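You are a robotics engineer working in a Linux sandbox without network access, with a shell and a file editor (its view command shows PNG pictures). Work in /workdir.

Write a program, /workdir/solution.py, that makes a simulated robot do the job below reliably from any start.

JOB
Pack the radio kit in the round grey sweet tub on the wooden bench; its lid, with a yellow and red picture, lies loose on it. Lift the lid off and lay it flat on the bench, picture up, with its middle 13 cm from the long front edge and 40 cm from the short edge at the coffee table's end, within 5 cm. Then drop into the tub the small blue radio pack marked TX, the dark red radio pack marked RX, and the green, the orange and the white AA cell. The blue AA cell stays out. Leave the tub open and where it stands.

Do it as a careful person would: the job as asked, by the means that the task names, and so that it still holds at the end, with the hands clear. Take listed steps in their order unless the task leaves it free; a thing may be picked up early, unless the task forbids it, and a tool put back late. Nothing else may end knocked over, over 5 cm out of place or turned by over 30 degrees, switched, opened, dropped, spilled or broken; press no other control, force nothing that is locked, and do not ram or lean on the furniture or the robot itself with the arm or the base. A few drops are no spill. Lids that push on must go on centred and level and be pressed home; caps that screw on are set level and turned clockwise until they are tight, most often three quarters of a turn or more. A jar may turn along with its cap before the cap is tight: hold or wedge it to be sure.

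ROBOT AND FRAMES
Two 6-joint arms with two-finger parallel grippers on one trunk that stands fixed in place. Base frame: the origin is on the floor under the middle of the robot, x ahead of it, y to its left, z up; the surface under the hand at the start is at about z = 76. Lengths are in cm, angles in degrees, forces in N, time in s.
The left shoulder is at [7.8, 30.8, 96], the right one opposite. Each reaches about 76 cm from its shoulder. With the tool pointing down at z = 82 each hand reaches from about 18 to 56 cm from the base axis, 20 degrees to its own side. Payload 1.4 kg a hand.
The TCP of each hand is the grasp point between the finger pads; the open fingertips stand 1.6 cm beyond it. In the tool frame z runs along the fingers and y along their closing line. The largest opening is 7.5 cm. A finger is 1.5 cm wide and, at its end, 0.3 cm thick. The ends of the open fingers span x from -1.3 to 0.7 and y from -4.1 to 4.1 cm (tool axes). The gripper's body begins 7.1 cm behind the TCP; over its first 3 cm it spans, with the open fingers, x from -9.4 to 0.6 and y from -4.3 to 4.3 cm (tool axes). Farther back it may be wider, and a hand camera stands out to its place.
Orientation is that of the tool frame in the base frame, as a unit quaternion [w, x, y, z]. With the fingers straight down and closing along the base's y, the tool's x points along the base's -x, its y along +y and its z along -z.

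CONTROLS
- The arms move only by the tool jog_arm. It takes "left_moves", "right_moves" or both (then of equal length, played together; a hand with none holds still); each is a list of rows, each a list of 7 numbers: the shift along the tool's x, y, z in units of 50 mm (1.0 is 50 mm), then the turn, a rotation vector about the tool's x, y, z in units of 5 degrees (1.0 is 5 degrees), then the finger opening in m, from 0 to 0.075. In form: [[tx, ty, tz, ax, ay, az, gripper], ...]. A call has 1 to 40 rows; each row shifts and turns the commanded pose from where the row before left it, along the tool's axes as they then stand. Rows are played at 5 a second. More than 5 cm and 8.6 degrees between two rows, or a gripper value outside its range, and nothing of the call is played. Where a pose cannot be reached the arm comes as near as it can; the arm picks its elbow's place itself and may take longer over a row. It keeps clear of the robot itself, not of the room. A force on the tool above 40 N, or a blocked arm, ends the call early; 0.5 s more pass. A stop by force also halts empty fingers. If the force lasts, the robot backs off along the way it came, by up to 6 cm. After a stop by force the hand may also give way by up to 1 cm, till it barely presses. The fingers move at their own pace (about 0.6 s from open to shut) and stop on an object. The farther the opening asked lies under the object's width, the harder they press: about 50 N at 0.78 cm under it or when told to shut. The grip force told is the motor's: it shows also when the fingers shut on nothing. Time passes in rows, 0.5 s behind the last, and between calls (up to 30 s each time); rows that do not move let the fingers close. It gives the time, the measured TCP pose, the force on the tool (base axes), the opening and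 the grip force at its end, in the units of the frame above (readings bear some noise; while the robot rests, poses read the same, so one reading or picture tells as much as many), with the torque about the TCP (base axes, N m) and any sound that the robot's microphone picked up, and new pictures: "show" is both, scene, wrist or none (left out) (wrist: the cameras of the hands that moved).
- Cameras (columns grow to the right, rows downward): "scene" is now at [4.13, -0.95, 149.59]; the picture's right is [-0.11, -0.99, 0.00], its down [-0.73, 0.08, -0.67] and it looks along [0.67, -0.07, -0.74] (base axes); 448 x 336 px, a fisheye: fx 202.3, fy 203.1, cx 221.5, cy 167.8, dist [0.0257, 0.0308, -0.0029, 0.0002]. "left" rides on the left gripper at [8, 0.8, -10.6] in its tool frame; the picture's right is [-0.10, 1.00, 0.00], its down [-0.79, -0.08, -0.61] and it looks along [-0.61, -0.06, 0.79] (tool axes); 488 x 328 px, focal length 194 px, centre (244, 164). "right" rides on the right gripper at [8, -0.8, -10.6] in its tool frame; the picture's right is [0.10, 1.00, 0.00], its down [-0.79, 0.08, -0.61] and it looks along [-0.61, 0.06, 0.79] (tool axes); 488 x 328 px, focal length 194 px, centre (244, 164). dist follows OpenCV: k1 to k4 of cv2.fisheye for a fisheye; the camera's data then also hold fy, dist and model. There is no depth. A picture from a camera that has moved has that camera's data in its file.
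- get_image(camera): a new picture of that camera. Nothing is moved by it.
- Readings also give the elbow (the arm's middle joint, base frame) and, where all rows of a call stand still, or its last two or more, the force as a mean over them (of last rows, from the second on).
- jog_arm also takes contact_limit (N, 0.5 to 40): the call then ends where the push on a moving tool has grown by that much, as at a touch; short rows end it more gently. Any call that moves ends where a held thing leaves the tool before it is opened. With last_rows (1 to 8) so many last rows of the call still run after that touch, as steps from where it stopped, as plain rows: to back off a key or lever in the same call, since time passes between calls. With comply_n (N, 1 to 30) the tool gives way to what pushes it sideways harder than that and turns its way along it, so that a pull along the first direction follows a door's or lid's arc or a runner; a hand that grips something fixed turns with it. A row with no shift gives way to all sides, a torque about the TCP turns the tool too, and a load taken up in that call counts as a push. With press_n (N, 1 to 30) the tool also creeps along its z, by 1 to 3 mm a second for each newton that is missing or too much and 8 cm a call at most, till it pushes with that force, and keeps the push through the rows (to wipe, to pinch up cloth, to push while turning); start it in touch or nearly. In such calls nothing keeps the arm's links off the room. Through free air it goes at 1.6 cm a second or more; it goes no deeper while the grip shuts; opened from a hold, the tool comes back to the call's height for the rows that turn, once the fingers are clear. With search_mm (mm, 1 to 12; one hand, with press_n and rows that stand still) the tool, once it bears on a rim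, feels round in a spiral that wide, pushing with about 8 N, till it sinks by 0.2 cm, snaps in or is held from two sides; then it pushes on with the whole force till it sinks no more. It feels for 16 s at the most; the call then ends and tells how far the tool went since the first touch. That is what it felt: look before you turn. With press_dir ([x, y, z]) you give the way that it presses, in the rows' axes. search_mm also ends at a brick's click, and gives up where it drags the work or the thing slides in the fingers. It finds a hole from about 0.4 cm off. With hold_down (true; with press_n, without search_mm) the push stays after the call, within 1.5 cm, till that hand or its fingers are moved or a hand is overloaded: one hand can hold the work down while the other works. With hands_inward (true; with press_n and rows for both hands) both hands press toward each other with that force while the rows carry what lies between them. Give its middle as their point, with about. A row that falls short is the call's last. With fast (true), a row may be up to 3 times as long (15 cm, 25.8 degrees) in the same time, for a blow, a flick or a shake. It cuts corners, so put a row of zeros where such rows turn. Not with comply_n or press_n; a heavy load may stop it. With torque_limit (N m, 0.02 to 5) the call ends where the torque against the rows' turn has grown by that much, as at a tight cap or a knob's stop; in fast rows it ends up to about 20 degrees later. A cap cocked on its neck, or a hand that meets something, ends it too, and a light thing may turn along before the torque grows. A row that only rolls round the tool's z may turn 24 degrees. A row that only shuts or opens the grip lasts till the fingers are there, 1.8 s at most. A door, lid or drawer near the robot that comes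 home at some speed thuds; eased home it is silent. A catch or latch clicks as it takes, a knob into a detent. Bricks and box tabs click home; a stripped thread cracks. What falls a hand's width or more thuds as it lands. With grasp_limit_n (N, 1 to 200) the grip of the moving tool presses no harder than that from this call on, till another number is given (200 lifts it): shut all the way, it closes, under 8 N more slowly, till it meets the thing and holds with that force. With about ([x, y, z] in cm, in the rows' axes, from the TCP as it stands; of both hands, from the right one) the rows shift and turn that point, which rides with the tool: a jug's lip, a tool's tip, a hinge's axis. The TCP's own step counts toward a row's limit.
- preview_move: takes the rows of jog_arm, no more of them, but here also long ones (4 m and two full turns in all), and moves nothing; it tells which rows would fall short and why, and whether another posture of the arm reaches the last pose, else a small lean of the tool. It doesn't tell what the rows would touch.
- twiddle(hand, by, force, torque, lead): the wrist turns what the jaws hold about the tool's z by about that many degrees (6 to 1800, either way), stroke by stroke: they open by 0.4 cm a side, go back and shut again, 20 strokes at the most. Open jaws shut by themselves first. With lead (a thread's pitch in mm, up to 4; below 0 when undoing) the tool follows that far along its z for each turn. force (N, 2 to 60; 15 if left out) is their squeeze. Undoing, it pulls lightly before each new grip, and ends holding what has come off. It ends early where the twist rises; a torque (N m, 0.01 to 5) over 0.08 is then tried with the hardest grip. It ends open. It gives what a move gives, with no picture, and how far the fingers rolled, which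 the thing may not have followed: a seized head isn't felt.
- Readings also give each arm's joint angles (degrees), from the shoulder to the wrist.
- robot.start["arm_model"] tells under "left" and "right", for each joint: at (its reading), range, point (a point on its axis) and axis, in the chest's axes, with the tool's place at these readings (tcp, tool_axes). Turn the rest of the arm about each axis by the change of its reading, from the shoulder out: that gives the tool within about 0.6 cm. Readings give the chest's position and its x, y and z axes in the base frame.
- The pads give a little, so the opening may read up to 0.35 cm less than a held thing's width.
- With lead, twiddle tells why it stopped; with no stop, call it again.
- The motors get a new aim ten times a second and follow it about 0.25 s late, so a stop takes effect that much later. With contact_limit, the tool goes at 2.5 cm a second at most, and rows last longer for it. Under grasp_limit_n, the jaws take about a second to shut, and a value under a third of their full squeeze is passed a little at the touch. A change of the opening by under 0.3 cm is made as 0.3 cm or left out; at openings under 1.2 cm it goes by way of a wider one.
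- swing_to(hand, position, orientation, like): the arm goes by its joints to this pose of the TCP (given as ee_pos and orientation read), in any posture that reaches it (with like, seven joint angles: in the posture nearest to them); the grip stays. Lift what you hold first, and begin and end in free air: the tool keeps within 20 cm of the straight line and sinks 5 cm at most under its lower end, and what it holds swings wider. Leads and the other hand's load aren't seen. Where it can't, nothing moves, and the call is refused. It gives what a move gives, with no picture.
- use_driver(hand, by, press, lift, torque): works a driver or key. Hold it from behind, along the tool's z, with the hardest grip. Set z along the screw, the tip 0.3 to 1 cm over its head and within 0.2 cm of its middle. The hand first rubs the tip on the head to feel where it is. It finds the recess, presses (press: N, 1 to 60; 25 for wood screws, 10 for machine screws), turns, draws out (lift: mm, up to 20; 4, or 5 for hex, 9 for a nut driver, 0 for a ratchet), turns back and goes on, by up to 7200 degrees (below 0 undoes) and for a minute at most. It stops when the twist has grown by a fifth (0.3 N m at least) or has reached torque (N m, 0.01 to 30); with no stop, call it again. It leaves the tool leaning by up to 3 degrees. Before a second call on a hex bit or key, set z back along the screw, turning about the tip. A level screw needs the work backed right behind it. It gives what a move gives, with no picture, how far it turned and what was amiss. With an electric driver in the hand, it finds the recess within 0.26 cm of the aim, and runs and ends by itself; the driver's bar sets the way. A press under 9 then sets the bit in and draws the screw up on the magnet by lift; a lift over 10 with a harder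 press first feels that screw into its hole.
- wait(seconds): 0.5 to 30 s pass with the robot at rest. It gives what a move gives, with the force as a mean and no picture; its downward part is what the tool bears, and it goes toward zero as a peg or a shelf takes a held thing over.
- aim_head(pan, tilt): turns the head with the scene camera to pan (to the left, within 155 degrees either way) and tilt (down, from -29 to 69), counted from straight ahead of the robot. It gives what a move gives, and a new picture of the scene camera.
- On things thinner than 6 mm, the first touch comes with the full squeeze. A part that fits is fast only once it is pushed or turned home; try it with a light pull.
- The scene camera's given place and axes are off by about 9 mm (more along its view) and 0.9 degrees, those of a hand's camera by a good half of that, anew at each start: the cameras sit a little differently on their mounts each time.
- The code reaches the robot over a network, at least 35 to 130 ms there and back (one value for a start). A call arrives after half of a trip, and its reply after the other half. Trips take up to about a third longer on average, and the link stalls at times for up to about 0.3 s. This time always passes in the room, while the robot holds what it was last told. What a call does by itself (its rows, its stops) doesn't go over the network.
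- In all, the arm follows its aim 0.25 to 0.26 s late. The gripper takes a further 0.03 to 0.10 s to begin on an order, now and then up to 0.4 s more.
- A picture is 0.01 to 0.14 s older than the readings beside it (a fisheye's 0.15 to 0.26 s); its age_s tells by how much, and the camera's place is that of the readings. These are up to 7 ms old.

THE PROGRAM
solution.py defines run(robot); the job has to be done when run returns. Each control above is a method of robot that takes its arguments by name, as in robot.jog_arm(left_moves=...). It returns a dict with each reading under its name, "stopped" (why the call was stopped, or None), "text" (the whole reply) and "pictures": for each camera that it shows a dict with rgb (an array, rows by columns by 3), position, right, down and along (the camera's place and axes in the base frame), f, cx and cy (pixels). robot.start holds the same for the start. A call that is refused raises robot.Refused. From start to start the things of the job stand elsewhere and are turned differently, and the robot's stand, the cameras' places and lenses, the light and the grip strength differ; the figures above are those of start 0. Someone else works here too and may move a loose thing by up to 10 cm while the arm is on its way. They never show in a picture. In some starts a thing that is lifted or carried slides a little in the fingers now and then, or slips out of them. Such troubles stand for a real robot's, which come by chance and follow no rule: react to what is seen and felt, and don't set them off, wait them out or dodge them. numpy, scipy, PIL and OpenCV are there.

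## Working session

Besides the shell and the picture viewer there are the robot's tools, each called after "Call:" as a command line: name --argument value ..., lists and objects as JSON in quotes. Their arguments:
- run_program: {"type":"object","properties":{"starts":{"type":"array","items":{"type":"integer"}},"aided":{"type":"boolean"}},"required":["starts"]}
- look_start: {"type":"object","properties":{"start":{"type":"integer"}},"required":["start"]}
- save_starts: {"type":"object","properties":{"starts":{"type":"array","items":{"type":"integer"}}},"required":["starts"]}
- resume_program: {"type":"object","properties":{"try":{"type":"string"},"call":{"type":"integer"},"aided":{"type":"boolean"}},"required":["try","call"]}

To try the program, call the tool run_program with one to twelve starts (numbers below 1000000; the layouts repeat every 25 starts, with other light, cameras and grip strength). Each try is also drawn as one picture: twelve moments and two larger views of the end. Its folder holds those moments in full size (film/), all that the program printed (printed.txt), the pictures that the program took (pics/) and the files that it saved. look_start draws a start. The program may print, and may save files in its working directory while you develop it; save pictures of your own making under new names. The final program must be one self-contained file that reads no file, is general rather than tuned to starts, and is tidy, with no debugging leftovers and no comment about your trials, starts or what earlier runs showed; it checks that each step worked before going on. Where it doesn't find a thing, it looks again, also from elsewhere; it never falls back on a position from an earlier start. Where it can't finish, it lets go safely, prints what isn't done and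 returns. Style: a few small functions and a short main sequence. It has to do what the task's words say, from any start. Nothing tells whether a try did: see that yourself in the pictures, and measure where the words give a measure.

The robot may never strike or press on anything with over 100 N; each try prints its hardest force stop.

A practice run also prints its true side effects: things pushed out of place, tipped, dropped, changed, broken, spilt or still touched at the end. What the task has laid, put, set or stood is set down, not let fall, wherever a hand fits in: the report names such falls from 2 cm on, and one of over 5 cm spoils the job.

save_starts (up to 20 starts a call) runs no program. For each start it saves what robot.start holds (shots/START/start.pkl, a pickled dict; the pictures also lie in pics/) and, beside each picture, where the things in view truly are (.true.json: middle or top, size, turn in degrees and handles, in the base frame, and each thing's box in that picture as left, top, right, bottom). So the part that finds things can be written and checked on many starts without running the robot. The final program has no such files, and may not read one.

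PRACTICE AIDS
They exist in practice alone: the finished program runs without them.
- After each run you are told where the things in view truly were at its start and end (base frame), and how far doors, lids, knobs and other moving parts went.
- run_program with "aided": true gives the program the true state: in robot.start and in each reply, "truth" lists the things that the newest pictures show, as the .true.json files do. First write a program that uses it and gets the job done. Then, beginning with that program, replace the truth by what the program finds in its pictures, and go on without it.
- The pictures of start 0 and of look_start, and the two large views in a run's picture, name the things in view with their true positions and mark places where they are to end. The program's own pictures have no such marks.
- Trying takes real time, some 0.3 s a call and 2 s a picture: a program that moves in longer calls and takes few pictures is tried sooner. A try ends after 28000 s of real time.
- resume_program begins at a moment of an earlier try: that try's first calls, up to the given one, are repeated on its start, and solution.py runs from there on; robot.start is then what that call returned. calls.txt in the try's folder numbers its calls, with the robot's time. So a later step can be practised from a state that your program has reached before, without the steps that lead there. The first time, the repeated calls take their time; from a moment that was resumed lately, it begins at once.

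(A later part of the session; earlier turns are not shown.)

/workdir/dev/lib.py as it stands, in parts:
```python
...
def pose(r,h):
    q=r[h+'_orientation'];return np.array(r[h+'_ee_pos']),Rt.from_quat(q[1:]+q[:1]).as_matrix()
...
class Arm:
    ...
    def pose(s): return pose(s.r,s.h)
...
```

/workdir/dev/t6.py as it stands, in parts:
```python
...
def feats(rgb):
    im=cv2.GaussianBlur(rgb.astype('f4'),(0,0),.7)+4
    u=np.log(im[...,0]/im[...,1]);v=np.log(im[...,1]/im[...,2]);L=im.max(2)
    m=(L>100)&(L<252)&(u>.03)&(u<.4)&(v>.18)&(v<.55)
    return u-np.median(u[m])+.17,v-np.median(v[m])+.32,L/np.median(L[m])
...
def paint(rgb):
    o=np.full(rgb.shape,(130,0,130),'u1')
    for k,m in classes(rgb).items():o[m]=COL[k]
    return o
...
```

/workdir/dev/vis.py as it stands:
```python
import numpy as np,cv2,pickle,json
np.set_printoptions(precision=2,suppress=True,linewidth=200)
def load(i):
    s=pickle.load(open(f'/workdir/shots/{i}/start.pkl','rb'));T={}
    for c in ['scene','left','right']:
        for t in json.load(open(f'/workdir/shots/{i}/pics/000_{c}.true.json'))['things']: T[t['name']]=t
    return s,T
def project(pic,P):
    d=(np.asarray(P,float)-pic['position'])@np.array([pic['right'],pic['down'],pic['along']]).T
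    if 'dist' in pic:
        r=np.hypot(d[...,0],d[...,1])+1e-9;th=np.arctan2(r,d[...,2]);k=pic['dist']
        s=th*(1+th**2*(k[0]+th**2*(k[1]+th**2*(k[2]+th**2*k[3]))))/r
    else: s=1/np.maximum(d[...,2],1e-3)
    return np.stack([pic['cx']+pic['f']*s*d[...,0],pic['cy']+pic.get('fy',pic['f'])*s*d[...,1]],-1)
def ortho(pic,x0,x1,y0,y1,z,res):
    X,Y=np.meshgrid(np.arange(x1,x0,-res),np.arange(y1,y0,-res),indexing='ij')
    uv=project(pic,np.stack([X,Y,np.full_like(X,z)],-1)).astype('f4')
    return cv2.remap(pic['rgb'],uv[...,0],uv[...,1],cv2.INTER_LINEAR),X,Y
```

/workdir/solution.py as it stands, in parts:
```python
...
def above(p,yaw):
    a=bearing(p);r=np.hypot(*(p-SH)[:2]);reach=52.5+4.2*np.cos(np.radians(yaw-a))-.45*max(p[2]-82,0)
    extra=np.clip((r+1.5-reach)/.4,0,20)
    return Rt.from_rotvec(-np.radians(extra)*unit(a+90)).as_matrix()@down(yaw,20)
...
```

View /tmp/m2.png

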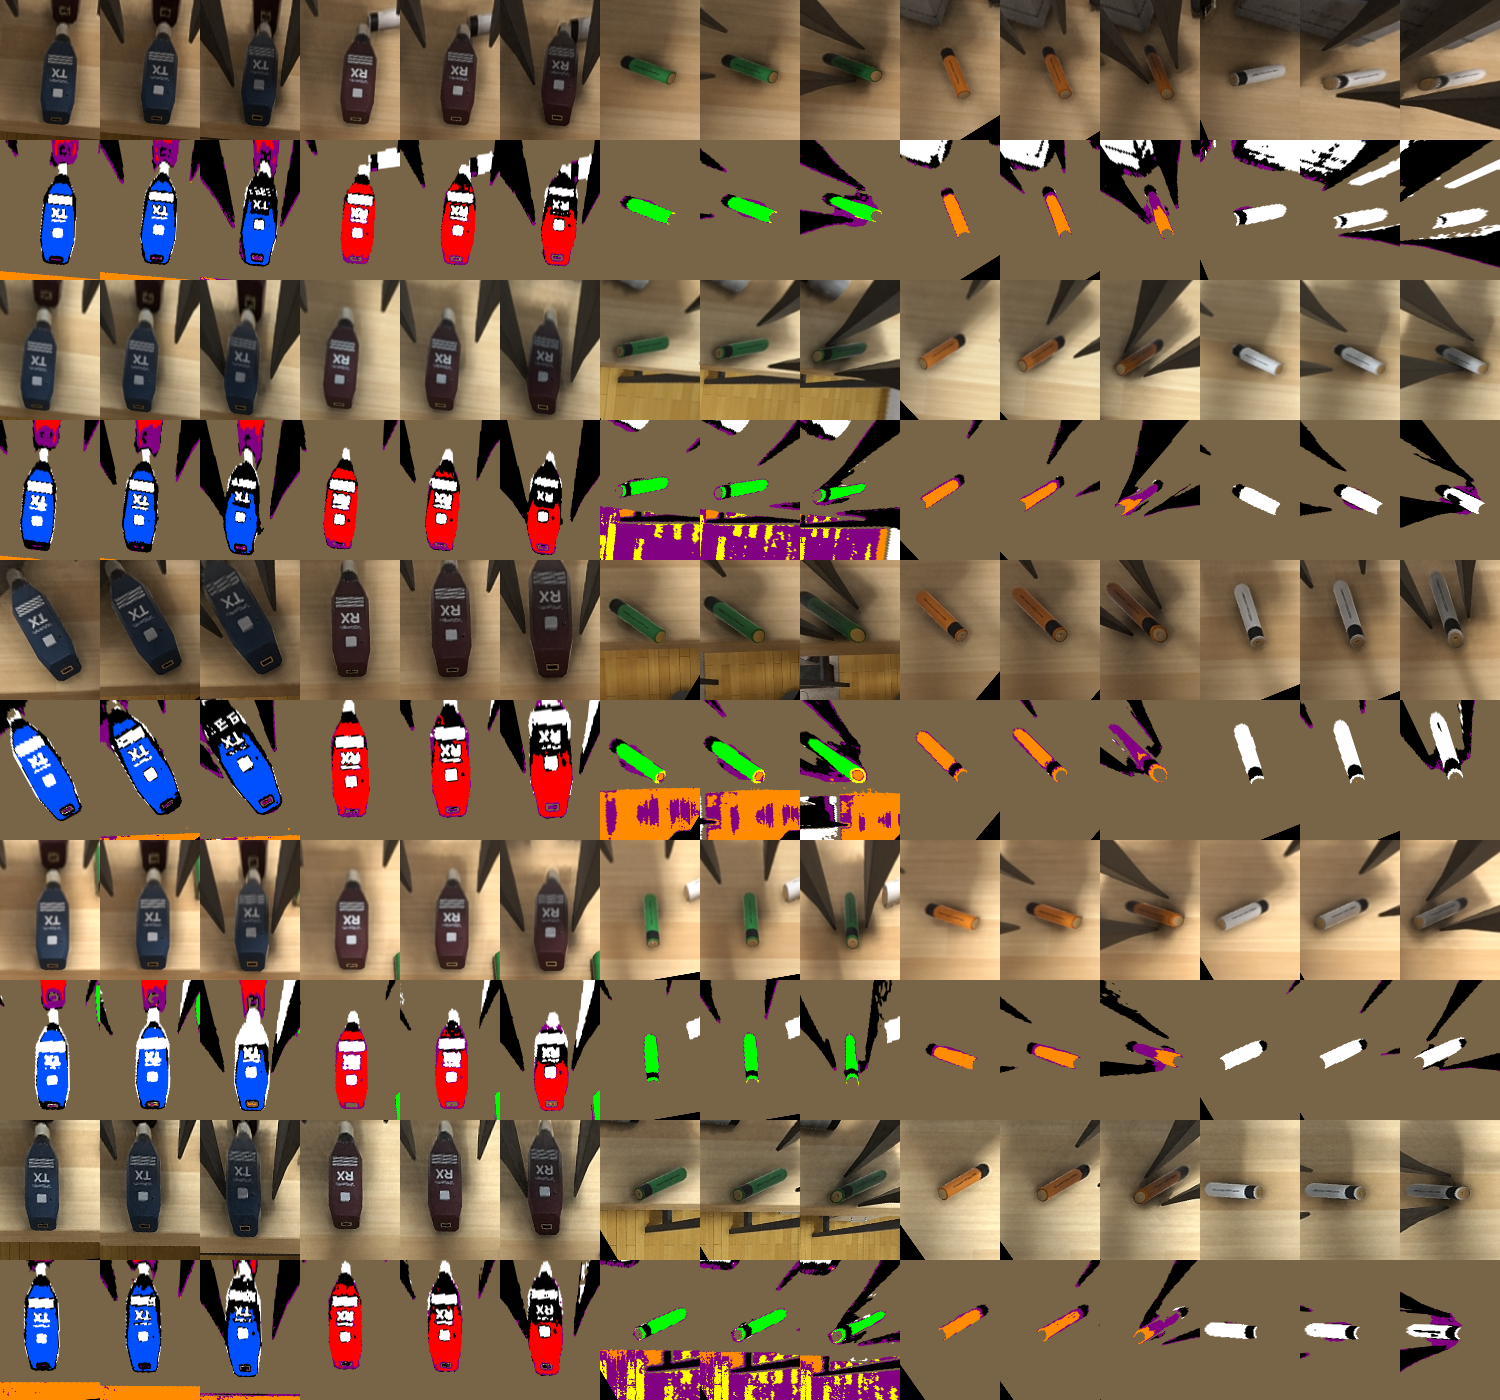

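```bash
cd /workdir/dev && cat > p_head.py <<'E'
"""Pack the radio kit: lay the tub's lid aside, then put two radio packs and three cells in the tub.

Lengths are in cm and angles in degrees, in the robot's base frame.
"""
from collections import namedtuple

import cv2
import numpy as np
from scipy.optimize import least_squares
from scipy.spatial.transform import Rotation

UP = np.array([0.0, 0.0, 1.0])
BENCH_Z = 76.0
RIM_Z, RIM_RADIUS = 81.0, 8.6
LID_THICKNESS, PICTURE_RADIUS = 0.5, 8.1
LID_FROM_FRONT, LID_FROM_END = 13.0, 40.0
SHOULDERS = {"left": np.array([6.0, 30.0, 0.0]), "right": np.array([6.0, -30.0, 0.0])}
OPEN_TIPS = np.array([[0.5, -3.9, 1.6], [0.5, 3.9, 1.6]])

# length: of the coloured part; berth: how far left of and behind the tub's middle it is let go, and how high.
Item = namedtuple("Item", "name colour length width height opening berth")
ITEMS = [
    Item("TX pack", "blue", 7.8, 3.3, 2.7, 5.0, (3.5, 0.7, 79.4)),
    Item("RX pack", "red", 7.8, 3.3, 2.7, 5.0, (-0.7, 0.7, 79.4)),
    Item("green cell", "green", 4.6, 1.4, 1.4, 3.4, (-5.3, 0.5, 79.4)),
    Item("orange cell", "orange", 4.6, 1.4, 1.4, 3.4, (-3.9, 0.5, 79.9)),
    Item("white cell", "grey", 4.6, 1.4, 1.4, 3.4, (-4.6, 0.5, 80.7)),
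]

# The map onto which pictures are laid as if seen from above.
CELL = 0.15
MAP_ORIGIN = np.array([15.0, -75.0])
MAP = MAP_ORIGIN + CELL * np.indices((400, 1080)).transpose(1, 2, 0)


# ---------------------------------------------------------------- geometry

def unit(bearing):
    return np.array([np.cos(np.radians(bearing)), np.sin(np.radians(bearing)), 0.0])


def bearing_of(vector):
    return np.degrees(np.arctan2(vector[1], vector[0]))


def apart(a, b):
    """Level distance between two points."""
    return np.hypot(a[0] - b[0], a[1] - b[1])


def at(point, z):
    return np.array([point[0], point[1], z])


def turn(axis, angle):
    return Rotation.from_rotvec(np.radians(angle) * np.asarray(axis, float)).as_matrix()

E
cat > p_see.py <<'E'

# ---------------------------------------------------------------- seeing

class View:
    """A picture with its camera, sorted into colours that are judged against the bench's wood."""

    def __init__(self, picture):
        self.position = np.array(picture["position"])
        self.axes = np.array([picture[key] for key in ("right", "down", "along")])
        self.focal = np.array([picture["f"], picture.get("fy", picture["f"])])
        self.middle = np.array([picture["cx"], picture["cy"]])
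        self.fisheye = picture.get("dist")
        rgb = cv2.GaussianBlur(picture["rgb"].astype("f4"), (0, 0), 0.7) + 4
        red, yellow = np.log(rgb[..., 0] / rgb[..., 1]), np.log(rgb[..., 1] / rgb[..., 2])
        light = rgb.max(axis=2)
        wood = (light > 100) & (light < 252) & (red > 0.03) & (red < 0.4) & (yellow > 0.18) & (yellow < 0.55)
        if wood.sum() > 500:
            red, yellow = red - np.median(red[wood]) + 0.17, yellow - np.median(yellow[wood]) + 0.32
        self.light = light / np.median(light[wood] if wood.any() else light)
        self.masks = {
            "wood": (red > -0.05) & (red < 0.36) & (yellow > 0.19) & (yellow - red < 0.33) & (self.light > 0.3),
            "grey": (abs(red) < 0.18) & (abs(yellow - 0.02) < 0.17) & (self.light > 0.3),
            "blue": (red + yellow < -0.2) & (yellow < 0),
            "red": (red > 0.3) & (yellow < 0.2) & (self.light < 0.75),
            "green": (red < -0.15) & (yellow > 0.15),
            "orange": (red > 0.3) & (yellow > 0.6) & (yellow > red),
            "picture": ((yellow - red > 0.28) | (red > 0.33)) & (self.light > 0.4),
        }

    def pixels(self, points):
        local = (points - self.position) @ self.axes.T
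        if self.fisheye is None:
            scale = 1 / np.maximum(local[..., 2], 1e-3)
        else:
            radius = np.hypot(local[..., 0], local[..., 1]) + 1e-9
            angle = np.arctan2(radius, local[..., 2])
            scale = angle * np.polyval([*self.fisheye[::-1], 1], angle ** 2) / radius
        return self.middle + self.focal * local[..., :2] * scale[..., None]

    def rays(self, pixels):
        """Unit sight lines through pixels of a hand camera."""
        rays = np.c_[(pixels - self.middle) / self.focal, np.ones(len(pixels))] @ self.axes
        return rays / np.linalg.norm(rays, axis=1, keepdims=True)

    def from_above(self, z, *images):
        """The images laid onto the map at height z."""
        pixels = self.pixels(np.dstack([MAP, np.full(MAP.shape[:2], z)])).astype("f4")
        return [cv2.remap(image.astype("f4"), pixels, None, cv2.INTER_LINEAR) for image in images]


def disc(radius):
    size = 2 * round(radius / CELL) + 1
    return cv2.getStructuringElement(cv2.MORPH_ELLIPSE, (size, size))


def outlines(mask):
    return cv2.findContours(mask.astype("u1"), cv2.RETR_EXTERNAL, cv2.CHAIN_APPROX_NONE)[0]


class Bench:
    """The bench's front left corner and the directions of its edges, as the head camera sees them."""

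    def __init__(self, corner, slope):
        self.corner = corner
        self.axes = np.array([[1.0, -slope], [-slope, -1.0]]) / np.hypot(1, slope)

    def measure(self, points):
        """Distances from the front edge and from the coffee table's end."""
        return (points[..., :2] - self.corner) @ self.axes.T

    def lid_goal(self):
        return at(self.corner + np.array([LID_FROM_FRONT, LID_FROM_END]) @ self.axes, BENCH_Z)


def find_bench(view):
    wood, = view.from_above(BENCH_Z, view.masks["wood"])
    found = outlines(cv2.morphologyEx((wood > 0.5).astype("u1"), cv2.MORPH_OPEN, disc(1.5)))
    if not found:
        return None
    x, y = (MAP_ORIGIN + CELL * cv2.convexHull(max(found, key=cv2.contourArea))[:, 0, ::-1]).T
    top = np.zeros(wood.shape, "u1")
    cv2.fillPoly(top, [cv2.convexHull(max(found, key=cv2.contourArea))], 1)
    if np.ptp(x) < 30 or np.ptp(y) < 90:
        return None
    ys = MAP[0, :, 1]
    span = (ys > y.min() + 15) & (ys < y.max() - 15)
    slope, front = np.polyfit(ys[span], MAP[top.argmax(axis=0), 0, 0][span], 1)
    depth = MAP[:, 0, 0] - front - slope * y.max()
    rows = (depth > 4) & (depth < 22)
    end = np.median(ys[::-1][top[rows, ::-1].argmax(axis=1)] + slope * depth[rows])
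    if end > ys[-1] - 3 or front < MAP_ORIGIN[0] + 3 or abs(slope) > 0.2:
        return None
    return Bench(np.array([front + slope * end, end]), slope)


def find_disc(view, bench, colour, z, radius):
    """Middle of the round patch of this colour on the bench, from the head camera."""
    patch, = view.from_above(z, view.masks[colour])
    inner, outer = disc(radius), disc(radius + 2)
    within, around = (cv2.filter2D(patch, -1, kernel.astype("f4")) for kernel in (inner, outer))
    score = within / inner.sum() - (around - within) / (outer.sum() - inner.sum())
    score[(bench.measure(MAP) < 3).any(axis=2)] = 0
    best = np.unravel_index(score.argmax(), score.shape)
    return at(MAP[best], z) if score[best] > 0.35 else None


def fit_circle(view, colour, guess, radius, tcp):
    """Middle of a level circle near the guess, from a hand camera. The hand's unknown tilt is fitted along."""
    ring = np.array([guess + (radius + 5) * unit(angle) for angle in range(0, 360, 10)])
    near = np.zeros(view.light.shape, "u1")
    cv2.fillConvexPoly(near, cv2.convexHull(view.pixels(ring).clip(-2000, 2000).astype("i4")), 1)
    near = cv2.dilate(near, np.ones((25, 25), "u1"))
    found = outlines(cv2.morphologyEx(near & view.masks[colour], cv2.MORPH_CLOSE, np.ones((3, 3), "u1")))
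    if not found:
        return None
    edge = max(found, key=cv2.contourArea)[::2, 0]
    edge = edge[(edge > 1).all(axis=1) & (edge < np.array(near.shape[::-1]) - 2).all(axis=1)]
    if len(edge) < 40:
        return None
    rays = np.array([view.rays(edge + step) for step in ((0, 0), (1, 0), (0, 1))])

    def misfit(q):
        tilt = turn([q[3], q[4], 0], 1)
        sights, eye = rays @ tilt.T, tcp + tilt @ (view.position - tcp) - guess - q[:3]
        spokes = eye[2] * sights[..., :2] - sights[..., 2:] * eye[:2]
        off = np.linalg.norm(spokes, axis=2) + radius * sights[..., 2]
        return off[0] / (np.hypot(*(off[1:] - off[0])) + 1e-9), spokes[0]

    def cost(q, slack):
        off = misfit(q)[0]
        softened = np.sign(off) * np.sqrt(np.log1p((off / slack) ** 2) * 100 / len(off))
        return np.r_[softened, q / [5, 5, 0.5, 4, 4]]

    q = np.zeros(5)
    for slack in (12, 4, 1.5):
        q = least_squares(cost, q, args=(slack,)).x
    off, spokes = misfit(q)
    sectors = set(bearing_of(spokes[abs(off) < 2].T) // 10)
    DEBUG.append((q, len(sectors), edge, off))
    return guess + at(q, 0) if len(sectors) >= 16 and np.hypot(*q[3:]) < 12 else None


def find_item(view, item):
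    """Patches that look like the item lying on the wood, as (middle, bearing of its length), the best first."""
    z = BENCH_Z + item.height / 2
    patch, wood, blue, light = view.from_above(z, *(view.masks[c] for c in (item.colour, "wood", "blue")), view.light)
    patch = cv2.morphologyEx((patch > 0.5).astype("u1"), cv2.MORPH_OPEN, disc(0.15))
    found = []
    for outline in outlines(cv2.morphologyEx(patch, cv2.MORPH_CLOSE, disc(item.width / 3))):
        if not 0.3 < cv2.contourArea(outline) * CELL ** 2 / (item.length * item.width) < 3:
            continue
        body = cv2.fillConvexPoly(np.zeros_like(patch), cv2.convexHull(outline), 1)
        points = MAP[body > 0]
        spread, directions = np.linalg.eigh(np.cov(points.T))
        width, length = np.sqrt(13 * spread)
        rim = (cv2.dilate(body, disc(1.8)) > cv2.dilate(body, disc(0.6)))
        misfit = np.hypot(np.log(length / item.length), np.log(width / item.width))
        on_wood = wood[rim].mean()
        shade = light[body > 0].mean() / np.median(light[rim] + 1e-6)
        DEBUG.append((points.mean(axis=0), length, width, misfit, on_wood, shade, blue[body > 0].mean()))
        if item.colour == "grey" and (shade < 0.7 or blue[body > 0].mean() > 0.05):
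            continue
        if misfit < 0.7 and length > 1.6 * width and on_wood > 0.35:
            found.append((misfit - on_wood, at(points.mean(axis=0), z), bearing_of(directions[:, 1])))
    return [place[1:] for place in sorted(found, key=lambda place: place[0])]


def find_lens(picture, light, tcp, axes):
    """The hand camera's place in the tool frame, from where the open fingertips show in the image 'light'."""
    view, sums = View(picture), np.zeros((3, 4))
    for tip, (u, v) in zip(OPEN_TIPS, view.pixels(tcp + OPEN_TIPS @ axes.T).astype(int)):
        window = cv2.GaussianBlur(light, (0, 0), 0.7)[v - 30:v + 50, u - 35:u + 35]
        dark = window < (np.percentile(window[-8:], 10) + np.median(window[:15])) / 2
        labels = cv2.connectedComponents(dark.astype("u1"))[1]
        if not dark[-1].any():
            return None
        rows, columns = np.nonzero(labels == np.bincount(labels[-1][dark[-1]]).argmax())
        pixel = [columns[rows <= rows.min() + 1].mean() + u - 35, rows.min() + v - 30]
        ray = view.rays(np.array([pixel]))[0] @ axes
        across = np.eye(3) - np.outer(ray, ray)
        sums += np.c_[across, across @ tip]
    lens = np.linalg.solve(sums[:, :3], sums[:, 3])
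    gap = np.linalg.norm(across @ (tip - lens))
    DEBUG.append((lens, gap))
    return lens if gap < 0.15 and np.linalg.norm(lens - (view.position - tcp) @ axes) < 2.5 else None

E
cat > t8.py <<'E'
import pickle,glob,sys,time
DEBUG=[]
exec(open('p_head.py').read()+open('p_see.py').read())
from lib import pose
np.set_printoptions(precision=2,suppress=True,linewidth=200)
N=['radio transmitter','radio receiver','green AA cell','orange AA cell','white AA cell']
what=sys.argv[1]
for f in [3,5,7,12,14]:
    L=pickle.load(open(f'../runs/008_start{f}/log.pkl','rb'));k=-1
    r=L[1][1];p,R=pose(r,'right');pic=r['pictures']['right']
    light=np.maximum(pic['rgb'].max(2),L[0][1]['pictures']['right']['rgb'].max(2)).astype('f4')
    lens=find_lens(pic,light,p,R);print('start',f,'lens',lens,DEBUG[-1][1].round(3))
    for tag,r,T in L[2:]:
        lid=np.array(T['sweet tub lid']['centre']);tub=np.array(T['sweet tub']['centre'])
        if 'scene' in r['pictures']:
            if 's' not in what or tag=='tilt2':continue
            v=View(r['pictures']['scene']);b=find_bench(v);l=find_disc(v,b,'picture',lid[2]+.25,8.1);t=find_disc(v,b,'grey',81,8.6)
            print('  ',tag,b.corner,b.axes[0],'lid',l if l is None else l-lid,'tub',t if t is None else t-tub,'meas',b.measure(l),lid);continue
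        p,R=pose(r,'right');v=View({**r['pictures']['right'],'position':p+R@lens});DEBUG.clear()
        if tag=='hov0':k+=1
        if 'c' in what and tag in('pre1','pre2','in2'):
            c=fit_circle(v,'picture',at(lid+[1.5,-1.5,0],81.5),8.1,p);print('  ',tag,c if c is None else (c-lid)[:2],DEBUG[-1][:2] if DEBUG else'')
        if 'c' in what and (tag in('survey1','survey2') or (tag in('carry','leave') and k in(0,4))):
            c=fit_circle(v,'grey',at(tub+[1.5,-1.5,0],81),8.6,p);print('  ',tag,c if c is None else (c-tub)[:2],DEBUG[-1][:2] if DEBUG else'')
        if 'i' in what and tag in('survey1','survey2','hov6','hov3'):
            o=[]
            for j in (range(5) if k<0 else [k]):
                DEBUG.clear();c=find_item(v,ITEMS[j]);t=T[N[j]]
                e=lambda c:np.r_[(c[0]-t['centre'])[:2]@np.array([unit(t['yaw']+90)[:2],unit(t['yaw'])[:2]]).T,(c[1]-t['yaw'])%180-90].round(1)
                o.append(f"{ITEMS[j].colour}:{len(c)}"+(str(e(c[0])) if c else ''))
            print('  ',tag,*o,end='\n' if tag=='survey1' or tag=='survey2' or (tag=='hov3' and k in(1,4)) else '')
E
python t8.py sc
```

```text
start 3 lens [  7.97  -0.04 -10.72] 0.001
   scene [30.92 68.2 ] [ 1.   -0.05] lid [ 16.25 -74.     0.25] tub [18.   20.25  2.5 ] meas [ 37.59 141.62] [45.7 -1.  81.3]
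   pre1 [2.67 2.85] (array([ 1.17,  4.35, -1.26,  6.77, -5.64]), 19)
   pre2 None (array([-0.64, -0.54,  0.34, -3.94,  0.44]), 7)
   in2 [2.34 2.84] (array([ 0.84,  4.34, -2.29,  0.4 , -6.7 ]), 27)
   survey1 [ 1.74 -2.08] (array([ 0.24, -0.58, -0.38, -1.22, -2.57]), 36)
   survey2 [ 2.14 -1.1 ] (array([ 0.64,  0.4 , -0.33, -1.7 , -3.05]), 31)
   scene2 [29.69 67.65] [ 1.   -0.02] lid [ 0.45 -0.15  0.25] tub [ 0.6 -0.9  2.5] meas [18.19 41.61] [46.5 25.8 76.2]
   carry [-0.47 -0.75] (array([-1.97,  0.75, -0.15, -0.85, -3.17]), 23)
   leave [-0.36 -0.89] (array([-1.86,  0.61, -0.09, -0.49, -3.05]), 29)
   carry [1.01 2.03] (array([-0.49,  3.53,  0.07,  5.06, -5.73]), 29)
   leave [ 0.22 -0.36] (array([-1.28,  1.14, -0.1 , -0.59, -4.26]), 36)
   end [30.57 67.85] [ 1.   -0.04] lid [ 0.6  -0.3   0.25] tub [ 0.6  -0.75  2.5 ] meas [18.4  41.57] [46.5 25.8 76.2]
start 5 lens [  7.53  -0.84 -11.24] 0.003
   scene [22.58 69.63] [ 1. -0.] lid [-3.35 -0.7   0.25] tub [14.6  40.15  2.5 ] meas [15.07 66.26] [40.7  4.  81.3]
   pre1 [2.3  3.77] (array([ 0.8 ,  5.27, -1.57, -2.4 , -5.73]), 29)
   pre2 None (array([ 1.85,  5.63, -0.22,  3.09, -4.52]), 15)
   in2 [1.76 3.78] (array([ 0.26,  5.28, -1.81, -4.71, -4.15]), 31)
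   survey1 [ 2.88 -1.83] (array([ 1.38, -0.33, -0.38, -2.4 , -0.51]), 34)
   survey2 [ 2.84 -0.43] (array([ 1.34,  1.07,  0.  , -1.78,  0.5 ]), 19)
   scene2 [21.06 69.24] [1.   0.05] lid [-3.55 -0.85  0.25] tub [-2.55 -0.35  2.5 ] meas [14.47 40.69] [40.9 30.1 76.2]
   carry [-0.74  0.29] (array([-2.24,  1.79,  0.45, -2.53, -2.08]), 25)
   leave [-0.65  0.39] (array([-2.15,  1.89,  0.53, -1.9 , -2.34]), 29)
   carry [-0.03  0.47] (array([-1.53,  1.97,  0.29, -3.37, -2.47]), 30)
   leave [0.04 0.34] (array([-1.46,  1.84,  0.37, -3.37, -2.33]), 33)
   end [22.7  69.97] [ 1. -0.] lid [-3.4  -0.85  0.25] tub [-2.55 -0.2   2.5 ] meas [15.   40.65] [40.9 30.1 76.2]
start 7 lens [ 8.24 -0.38 -9.63] 0.01
   scene [24.5  70.22] [ 1.   -0.01] lid [-1.4   0.2   0.25] tub [16.7  20.95  2.5 ] meas [15.67 65.82] [40.7  4.  81.3]
   pre1 [1.5  6.09] (array([ 0.  ,  7.59, -0.61,  4.78, -0.21]), 27)
   pre2 None (array([-5.59, -3.36,  0.18, -7.14, -1.84]), 6)
   in2 None (array([-7.31,  2.17, -0.39,  6.01, -3.55]), 9)
   survey1 [-1.18 -0.14] (array([-2.68,  1.36, -0.26, -1.81,  0.1 ]), 30)
   survey2 None (array([-2.53,  0.8 ,  0.09, -1.17,  0.52]), 15)
   scene2 [23.46 69.66] [1.   0.01] lid [-1.4   0.15  0.25] tub [-1.    0.45  2.5 ] meas [14.97 39.43] [40.4 30.3 76.2]
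   carry [-0.03  0.51] (array([-1.53,  2.01,  0.29, -1.07, -0.05]), 28)
   leave [0.08 0.51] (array([-1.42,  2.01,  0.32, -0.71, -0.21]), 34)
   carry [-0.06  0.09] (array([-1.56,  1.59,  0.24, -1.42, -0.24]), 33)
   leave [ 0.1  -0.03] (array([-1.4 ,  1.47,  0.29, -1.53, -0.25]), 34)
   end [24.4  69.95] [ 1.   -0.02] lid [-1.4  -0.    0.25] tub [-0.85  0.45  2.5 ] meas [15.21 39.42] [40.4 30.3 76.2]
start 12 lens [  7.37  -0.92 -10.55] 0.019
   scene [29.97 65.31] [ 1.   -0.04] lid [ 16.7  -74.     0.25] tub [17.55 20.1   2.5 ] meas [ 37.92 138.93] [45.7 -1.  81.3]
   pre1 [4.83 2.67] (array([ 3.33,  4.17, -1.13,  3.49, -9.55]), 23)
   pre2 None (array([-2.07, -1.31,  0.2 ,  0.65,  7.84]), 4)
   in2 None (array([ 1.17,  0.34, -0.29,  1.69,  6.44]), 8)
   survey1 [-0.44 -0.87] (array([-1.94,  0.63, -0.31, -0.26, -2.59]), 36)
   survey2 [ 0.09 -0.78] (array([-1.41,  0.72, -0.26, -0.42, -3.14]), 27)
   scene2 [28.35 64.82] [ 1. -0.] lid [-0.5  -0.75  0.25] tub [-0.15 -0.3   2.5 ] meas [17.3  40.04] [46.1 25.5 76.2]
   carry [-0.03 -0.69] (array([-1.53,  0.81, -0.15,  0.49, -1.54]), 24)
   leave [ 0.02 -0.58] (array([-1.48,  0.92, -0.19,  1.25, -1.75]), 29)
   carry [ 0.2  -0.45] (array([-1.3 ,  1.05, -0.17,  1.05, -3.43]), 30)
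   leave [ 0.3  -0.57] (array([-1.2 ,  0.93, -0.16,  1.12, -3.63]), 32)
   end [29.65 65.59] [ 1.   -0.04] lid [-0.65 -0.45  0.25] tub [-0.15 -0.15  2.5 ] meas [17.32 39.92] [46.1 25.5 76.2]
start 14 lens [  8.89  -0.94 -11.21] 0.002
   scene [28.7  72.61] [ 1.   -0.01] lid [-0.25  0.65  0.25] tub [17.4 22.   2.5] meas [17.57 67.75] [45.7  4.  81.3]
   pre1 [1.59 5.35] (array([ 0.09,  6.85, -1.23,  0.74, -0.47]), 34)
   pre2 [2.64 8.4 ] (array([ 1.14,  9.9 , -0.86, -0.13, -6.28]), 24)
   in2 [0.91 4.81] (array([-0.59,  6.31, -0.39,  4.03, -1.55]), 24)
   survey1 [-0.47 -0.75] (array([-1.97,  0.75, -0.03, -1.62,  0.65]), 36)
   survey2 [-0.15 -0.62] (array([-1.65,  0.88, -0.03, -1.16,  1.03]), 23)
   scene2 [28.45 72.56] [ 1.   -0.01] lid [-0.75  1.15  0.25] tub [0.15 1.15 2.5 ] meas [17.04 41.07] [45.9 30.2 76.2]
   carry [-0.31  0.66] (array([-1.81,  2.16,  0.32, -1.5 ,  0.29]), 30)
   leave [-0.29  0.6 ] (array([-1.79,  2.1 ,  0.42, -1.43,  0.25]), 36)
   carry [-0.18  0.38] (array([-1.68,  1.88,  0.35, -1.64,  0.15]), 33)
   leave [-0.11  0.28] (array([-1.61,  1.78,  0.36, -2.02,  0.09]), 35)
   end [28.54 72.6 ] [ 1.   -0.01] lid [-0.75  1.6   0.25] tub [0.15 1.15 2.5 ] meas [17.09 40.6 ] [45.9 30.2 76.2]
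```

```bash
cd /workdir/dev && cat > t9.py <<'E'
from t6 import *
rows=[];r2=[]
for f in [3,5,7,12,14]:
    L=pickle.load(open(f'../runs/008_start{f}/log.pkl','rb'))
    pic=L[2][1]['pictures']['scene'];im=ortho(pic,15,55,-10,79.99,76,.3)[0][:133];pm=ortho({**pic,'rgb':paint(pic['rgb'])},15,55,-10,79.99,76,.3)[0][:133]
    rgb=L[3][1]['pictures']['right']['rgb'];u,v,l=feats(rgb)
    g=lambda a:np.dstack([np.clip(a*255,0,255).astype('u1')]*3)[:200,180:330]
    rows.append(np.vstack([im,pm,np.hstack([rgb[:200,180:330],g(v/.8)]),np.hstack([g((v-u)/.6),g(u/.6+.2)])]))
cv2.imwrite('/tmp/m2.png',np.hstack(rows)[...,::-1])
E
python t9.py && echo ok
```

```text
ok
```

View /tmp/m2.png

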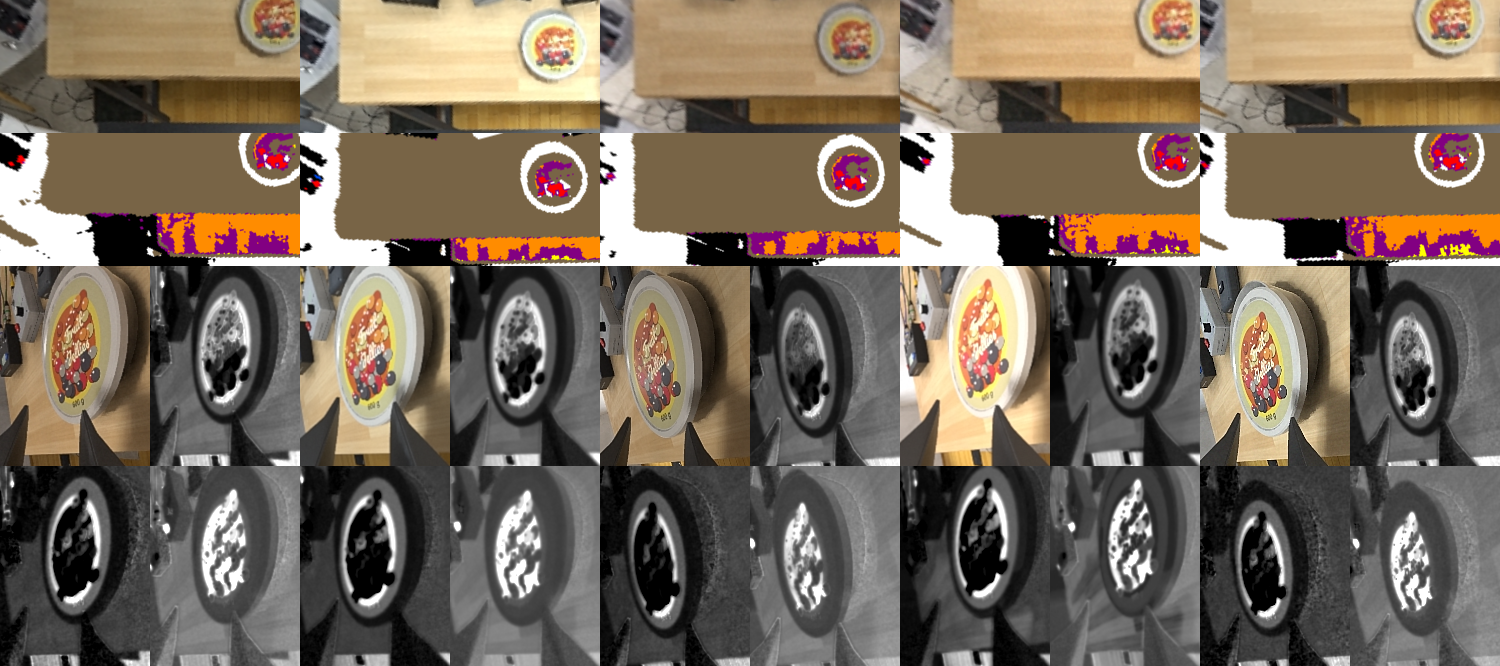

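```bash
cd /workdir/dev && python - <<'E'
s=open('p_see.py').read()
a=s.index('class Bench:');b=s.index('def fit_circle')
s=s[:a]+'''class Bench:
    """The bench's front corner at the coffee table's end and the directions of its edges."""

    def __init__(self, corner, slope):
        self.corner = corner
        self.axes = np.array([[1.0, -slope], [-slope, -1.0]]) / np.hypot(1, slope)

    def holds(self, points, margin=0.0):
        """Whether points lie over the free front strip of the bench."""
        depth, along = np.moveaxis((points[..., :2] - self.corner) @ self.axes.T, -1, 0)
        return (depth > -margin) & (depth < 32 + margin) & (along > -margin) & (along < 115 + margin)

    def lid_goal(self):
        return at(self.corner + np.array([LID_FROM_FRONT, LID_FROM_END]) @ self.axes, BENCH_Z)


def find_bench(view):
    """The bench from the head camera. The coffee table is at its left end."""
    wood, = view.from_above(BENCH_Z, view.masks["wood"])
    found = outlines(cv2.morphologyEx((wood > 0.5).astype("u1"), cv2.MORPH_OPEN, disc(2.0)))
    if not found:
        return None
    top = cv2.fillPoly(np.zeros(wood.shape, "u1"), [max(found, key=cv2.contourArea)], 1)
    xs, ys = MAP[:, 0, 0], MAP[0, :, 1]
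    columns = top.sum(axis=0) * CELL > 15
    if columns.sum() * CELL < 70:
        return None
    slope, front = siegelslopes(xs[top.argmax(axis=0)][columns][::5] + FRONT_FACE, ys[columns][::5])
    depth = xs - front - slope * ys[columns].max()
    rows = (depth > 4) & (depth < 22)
    end = np.median(ys[::-1][top[rows, ::-1].argmax(axis=1)] + slope * depth[rows])
    if end > ys[-1] - 3 or front < xs[0] + 3 or abs(slope) > 0.2:
        return None
    return Bench(np.array([front + slope * end, end]), slope)


def find_disc(view, bench, colour, z, radius):
    """Middle of the round patch of this colour on the bench, from the head camera."""
    patch, = view.from_above(z, view.masks[colour])
    inner, outer = disc(radius), disc(radius + 2)
    within, around = (cv2.filter2D(patch, -1, kernel.astype("f4")) for kernel in (inner, outer))
    score = (within / inner.sum() - (around - within) / (outer.sum() - inner.sum())) * bench.holds(MAP, -2)
    best = np.unravel_index(score.argmax(), score.shape)
    DEBUG.append(score[best])
    return at(MAP[best], z) if score[best] > 0.35 else None


'''+s[b:]
s=s.replace('''    found = outlines(cv2.morphologyEx(near & view.masks[colour], cv2.MORPH_CLOSE, np.ones((3, 3), "u1")))
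    if not found:
        return None
    edge = max(found, key=cv2.contourArea)[::2, 0]
''','''    labels = cv2.connectedComponents(cv2.morphologyEx(near & view.masks[colour], cv2.MORPH_OPEN, disc(CELL)))[1]
    votes = labels[view.masks[core] & (labels > 0)]
    if not len(votes):
        return None
    edge = outlines(labels == np.bincount(votes).argmax())[0][::2, 0]
''').replace('def fit_circle(view, colour, guess','def fit_circle(view, colour, core, guess')
s=s.replace('''            "picture": ((yellow - red > 0.28) | (red > 0.33)) & (self.light > 0.4),''','''            "warm": (yellow > 0.17) | (red > 0.25),
            "picture": ((yellow - red > 0.35) | (red > 0.33)) & (self.light > 0.55),''')
open('p_see.py','w').write(s)
s=open('p_head.py').read().replace('from scipy.spatial.transform import Rotation\n','from scipy.spatial.transform import Rotation\nfrom scipy.stats import siegelslopes\n').replace('BENCH_Z = 76.0\n','BENCH_Z = 76.0\nFRONT_FACE = 0.0\n')
open('p_head.py','w').write(s)
s=open('t8.py').read().replace("fit_circle(v,'picture',","fit_circle(v,'warm','picture',").replace("fit_circle(v,'grey',","fit_circle(v,'grey','grey',").replace("(tag in('survey1','survey2') or (tag in('carry','leave') and k in(0,4)))","'t' in what and (tag in('survey1','survey2') or (tag in('carry','leave') and k in(0,4)))")
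s=s.replace("lid[2]+.25,8.1)","lid[2]+.25,6.0)").replace("'meas',b.measure(l),lid)","'meas',b.axes@(l[:2]-b.corner),lid,np.array(DEBUG[-2:]))")
open('t8.py','w').write(s)
E
python t8.py sc
```

```text
start 3 lens [  7.97  -0.04 -10.72] 0.001
   scene [31.47 66.33] [ 1.   -0.01] lid [ 1.1  -0.2   0.25] tub None meas [15.98 67.38] [45.7 -1.  81.3] [0.45 0.35]
   pre1 [ 1.24 -0.23] (array([-0.26,  1.27, -1.85, -1.71, -5.96]), 36)
   pre2 [ 1.14 -0.27] (array([-0.36,  1.23, -1.87, -1.89, -5.87]), 36)
   in2 [-3.77 -4.23] (array([-5.27, -2.73,  0.51,  3.98, -6.83]), 25)
   scene2 [31.3  66.12] [ 1.   -0.01] lid [ 0.3  -0.6   0.25] tub [ 0.6 -0.9  2.5] meas [15.77 40.82] [46.5 25.8 76.2] [0.41 0.79]
   end [31.7  65.98] [ 1.   -0.01] lid [ 1.65 -0.15  0.25] tub [ 0.6  -0.75  2.5 ] meas [17.05 40.08] [46.5 25.8 76.2] [0.46 0.59]
start 5 lens [  7.53  -0.84 -11.24] 0.003
   scene [23.34 68.13] [1.   0.01] lid [-2.3  -0.1   0.25] tub None meas [14.48 64.37] [40.7  4.  81.3] [0.46 0.31]
   pre1 [0.37 0.26] (array([-1.13,  1.76, -0.45, -4.19, -4.11]), 36)
   pre2 [-4.66 -4.18] (array([-6.16, -2.68,  0.52,  3.47,  4.81]), 26)
   in2 [-0.94 -0.83] (array([-2.44,  0.67,  0.38, -2.61, -4.31]), 32)
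   scene2 [23.02 68.14] [1.   0.02] lid [-2.5  -1.    0.25] tub [-2.55 -0.35  2.5 ] meas [14.6  39.34] [40.9 30.1 76.2] [0.52 0.94]
   end [23.47 68.31] [1.   0.01] lid [-2.65 -0.85  0.25] tub [-2.55 -0.2   2.5 ] meas [14.56 39.14] [40.9 30.1 76.2] [0.49 0.8 ]
start 7 lens [ 8.24 -0.38 -9.63] 0.01
   scene [25.65 69.75] [ 1. -0.] lid [-0.5   0.8   0.25] tub None meas [14.55 64.95] [40.7  4.  81.3] [0.47 0.28]
   pre1 [-0.22  1.67] (array([-1.72,  3.17,  0.08,  0.64,  0.62]), 36)
   pre2 [-3.73 -6.78] (array([ -5.23,  -5.28,   1.05,   3.39, -11.  ]), 17)
   in2 [-3.39 -3.66] (array([-4.89, -2.16,  1.1 ,  3.45,  1.57]), 24)
   scene2 [25.2 69.4] [1.   0.01] lid [-0.35  0.3   0.25] tub [-1.    0.45  2.5 ] meas [14.6  38.89] [40.4 30.3 76.2] [0.47 0.93]
   end [25.58 69.48] [ 1. -0.] lid [-1.25 -0.3   0.25] tub [-0.85  0.45  2.5 ] meas [13.66 39.45] [40.4 30.3 76.2] [0.49 0.83]
start 12 lens [  7.37  -0.92 -10.55] 0.019
   scene [30.92 64.33] [ 1.   -0.01] lid [-0.4   0.25  0.25] tub None meas [14.76 64.99] [45.7 -1.  81.3] [0.45 0.28]
   pre1 [1.3  0.41] (array([-0.2 ,  1.91, -1.69,  1.8 , -3.48]), 35)
   pre2 [-4.06 -4.76] (array([-5.56, -3.26,  0.28,  4.94, -1.16]), 24)
   in2 [-3.24 -3.63] (array([-4.74, -2.13,  0.67,  8.19, -4.64]), 23)
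   scene2 [30.6  64.35] [ 1. -0.] lid [-0.5  -0.75  0.25] tub [-0.15 -0.3   2.5 ] meas [15.  39.6] [46.1 25.5 76.2] [0.5  0.89]
   end [30.96 64.33] [ 1.   -0.01] lid [-0.5  -0.75  0.25] tub [-0.15 -0.15  2.5 ] meas [14.88 39.49] [46.1 25.5 76.2] [0.5  0.79]
start 14 lens [  8.89  -0.94 -11.21] 0.002
   scene [29.58 71.94] [1.   0.01] lid [0.05 1.7  0.25] tub None meas [15.22 66.47] [45.7  4.  81.3] [0.41 0.3 ]
   pre1 [-0.17  1.24] (array([-1.67,  2.74,  0.09, -0.88,  0.72]), 36)
   pre2 [-4.86 -4.06] (array([-6.36, -2.56,  0.56,  0.09,  8.73]), 26)
   in2 [-3.14 -3.95] (array([-4.64, -2.45,  1.16,  6.37,  1.43]), 24)
   scene2 [29.04 71.77] [1.   0.02] lid [-0.75  1.15  0.25] tub [0.15 1.15 2.5 ] meas [15.21 40.77] [45.9 30.2 76.2] [0.43 0.81]
   end [29.34 71.83] [1.   0.02] lid [0.   1.   0.25] tub [0.15 1.15 2.5 ] meas [15.93 40.88] [45.9 30.2 76.2] [0.46 0.66]
```

```bash
cd /workdir/dev && cat > t10.py <<'E'
import pickle,glob,sys,time
DEBUG=[]
exec(open('p_head.py').read()+open('p_see.py').read())
from lib import pose
cols=[]
for f in [3,5,7,12,14]:
    L=pickle.load(open(f'../runs/008_start{f}/log.pkl','rb'));k=-1
    r=L[1][1];p,R=pose(r,'right');pic=r['pictures']['right']
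    lens=find_lens(pic,np.maximum(pic['rgb'].max(2),L[0][1]['pictures']['right']['rgb'].max(2)).astype('f4'),p,R);o=[]
    for tag,r,T in L[3:6]:
        lid=np.array(T['sweet tub lid']['centre']);p,R=pose(r,'right');v=View({**r['pictures']['right'],'position':p+R@lens});DEBUG.clear()
        fit_circle(v,'warm','picture',at(lid,81.5),8.1,p);q,n,edge,off=DEBUG[-1]
        im=cv2.resize(r['pictures']['right']['rgb'],None,fx=2,fy=2,interpolation=cv2.INTER_CUBIC)
        for e in edge:im[e[1]*2,e[0]*2]=(0,0,255)
        tl=turn([q[3],q[4],0],1)
        for rad,dz,col in[(8.1,0,(0,255,0)),(9.2,0,(255,0,255)),(9.2,-.5,(255,0,0))]:
            P=np.array([at(lid,81.5+dz)+q[:3]+rad*unit(a) for a in range(0,360,5)]);P=p+(P-p)@tl
            for e in v.pixels(P):cv2.circle(im,tuple((e*2+.5).astype(int)),1,col,-1)
        w=r['right_gripper_width']/2+.15
        for e in v.pixels(p+np.array([[.5,-w,1.6],[.5,w,1.6]])@R.T):cv2.circle(im,tuple((e*2+.5).astype(int)),3,(0,255,255),-1)
        o.append(im[:410,370:670]);print(f,tag,(p-lid).round(2),q.round(2),n)
    cols.append(np.vstack(o))
cv2.imwrite('/tmp/m2.png',np.hstack(cols)[...,::-1])
E
python t10.py
```

```text
3 pre1 [-9.28 -9.11  6.12] [ 1.24 -0.23 -1.85 -1.71 -5.96] 36
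3 pre2 [-8.86 -8.85  1.43] [ 6.78  5.17  1.    3.32 -7.16] 4
3 in2 [-6.27 -6.33  0.28] [-4.9   0.56  1.15  2.78  1.09] 13
5 pre1 [-9.2  -8.78  6.37] [ 0.37  0.26 -0.45 -4.19 -4.11] 36
5 pre2 [-8.88 -8.72  1.52] [-5.39 -4.97  1.14  5.14  3.54] 23
5 in2 [-5.64 -5.75  0.18] [-0.91 -0.81  0.37 -2.64 -4.32] 31
7 pre1 [-9.39 -9.03  6.16] [-0.22  1.67  0.08  0.64  0.62] 36
7 pre2 [-8.77 -8.89  1.56] [ -5.    -6.58   1.39   4.31 -12.25] 21
7 in2 [-5.65 -5.79  0.3 ] [-3.66 -4.1   1.23  4.79  1.13] 22
12 pre1 [-9.31 -9.1   6.15] [ 1.3   0.42 -1.69  1.8  -3.48] 35
12 pre2 [-8.81 -8.76  1.48] [-4.56 -5.05  0.29  4.9  -0.33] 22
12 in2 [-5.78 -5.69  0.21] [-3.4  -2.59  1.    8.63 -5.92] 21
14 pre1 [-9.09 -9.19  6.63] [-0.17  1.24  0.09 -0.88  0.72] 36
14 pre2 [-8.92 -8.77  1.44] [-5.43 -4.91  1.28  1.01  7.01] 26
14 in2 [-5.67 -5.56  0.39] [-3.16 -3.92  1.16  6.23  1.28] 23
```

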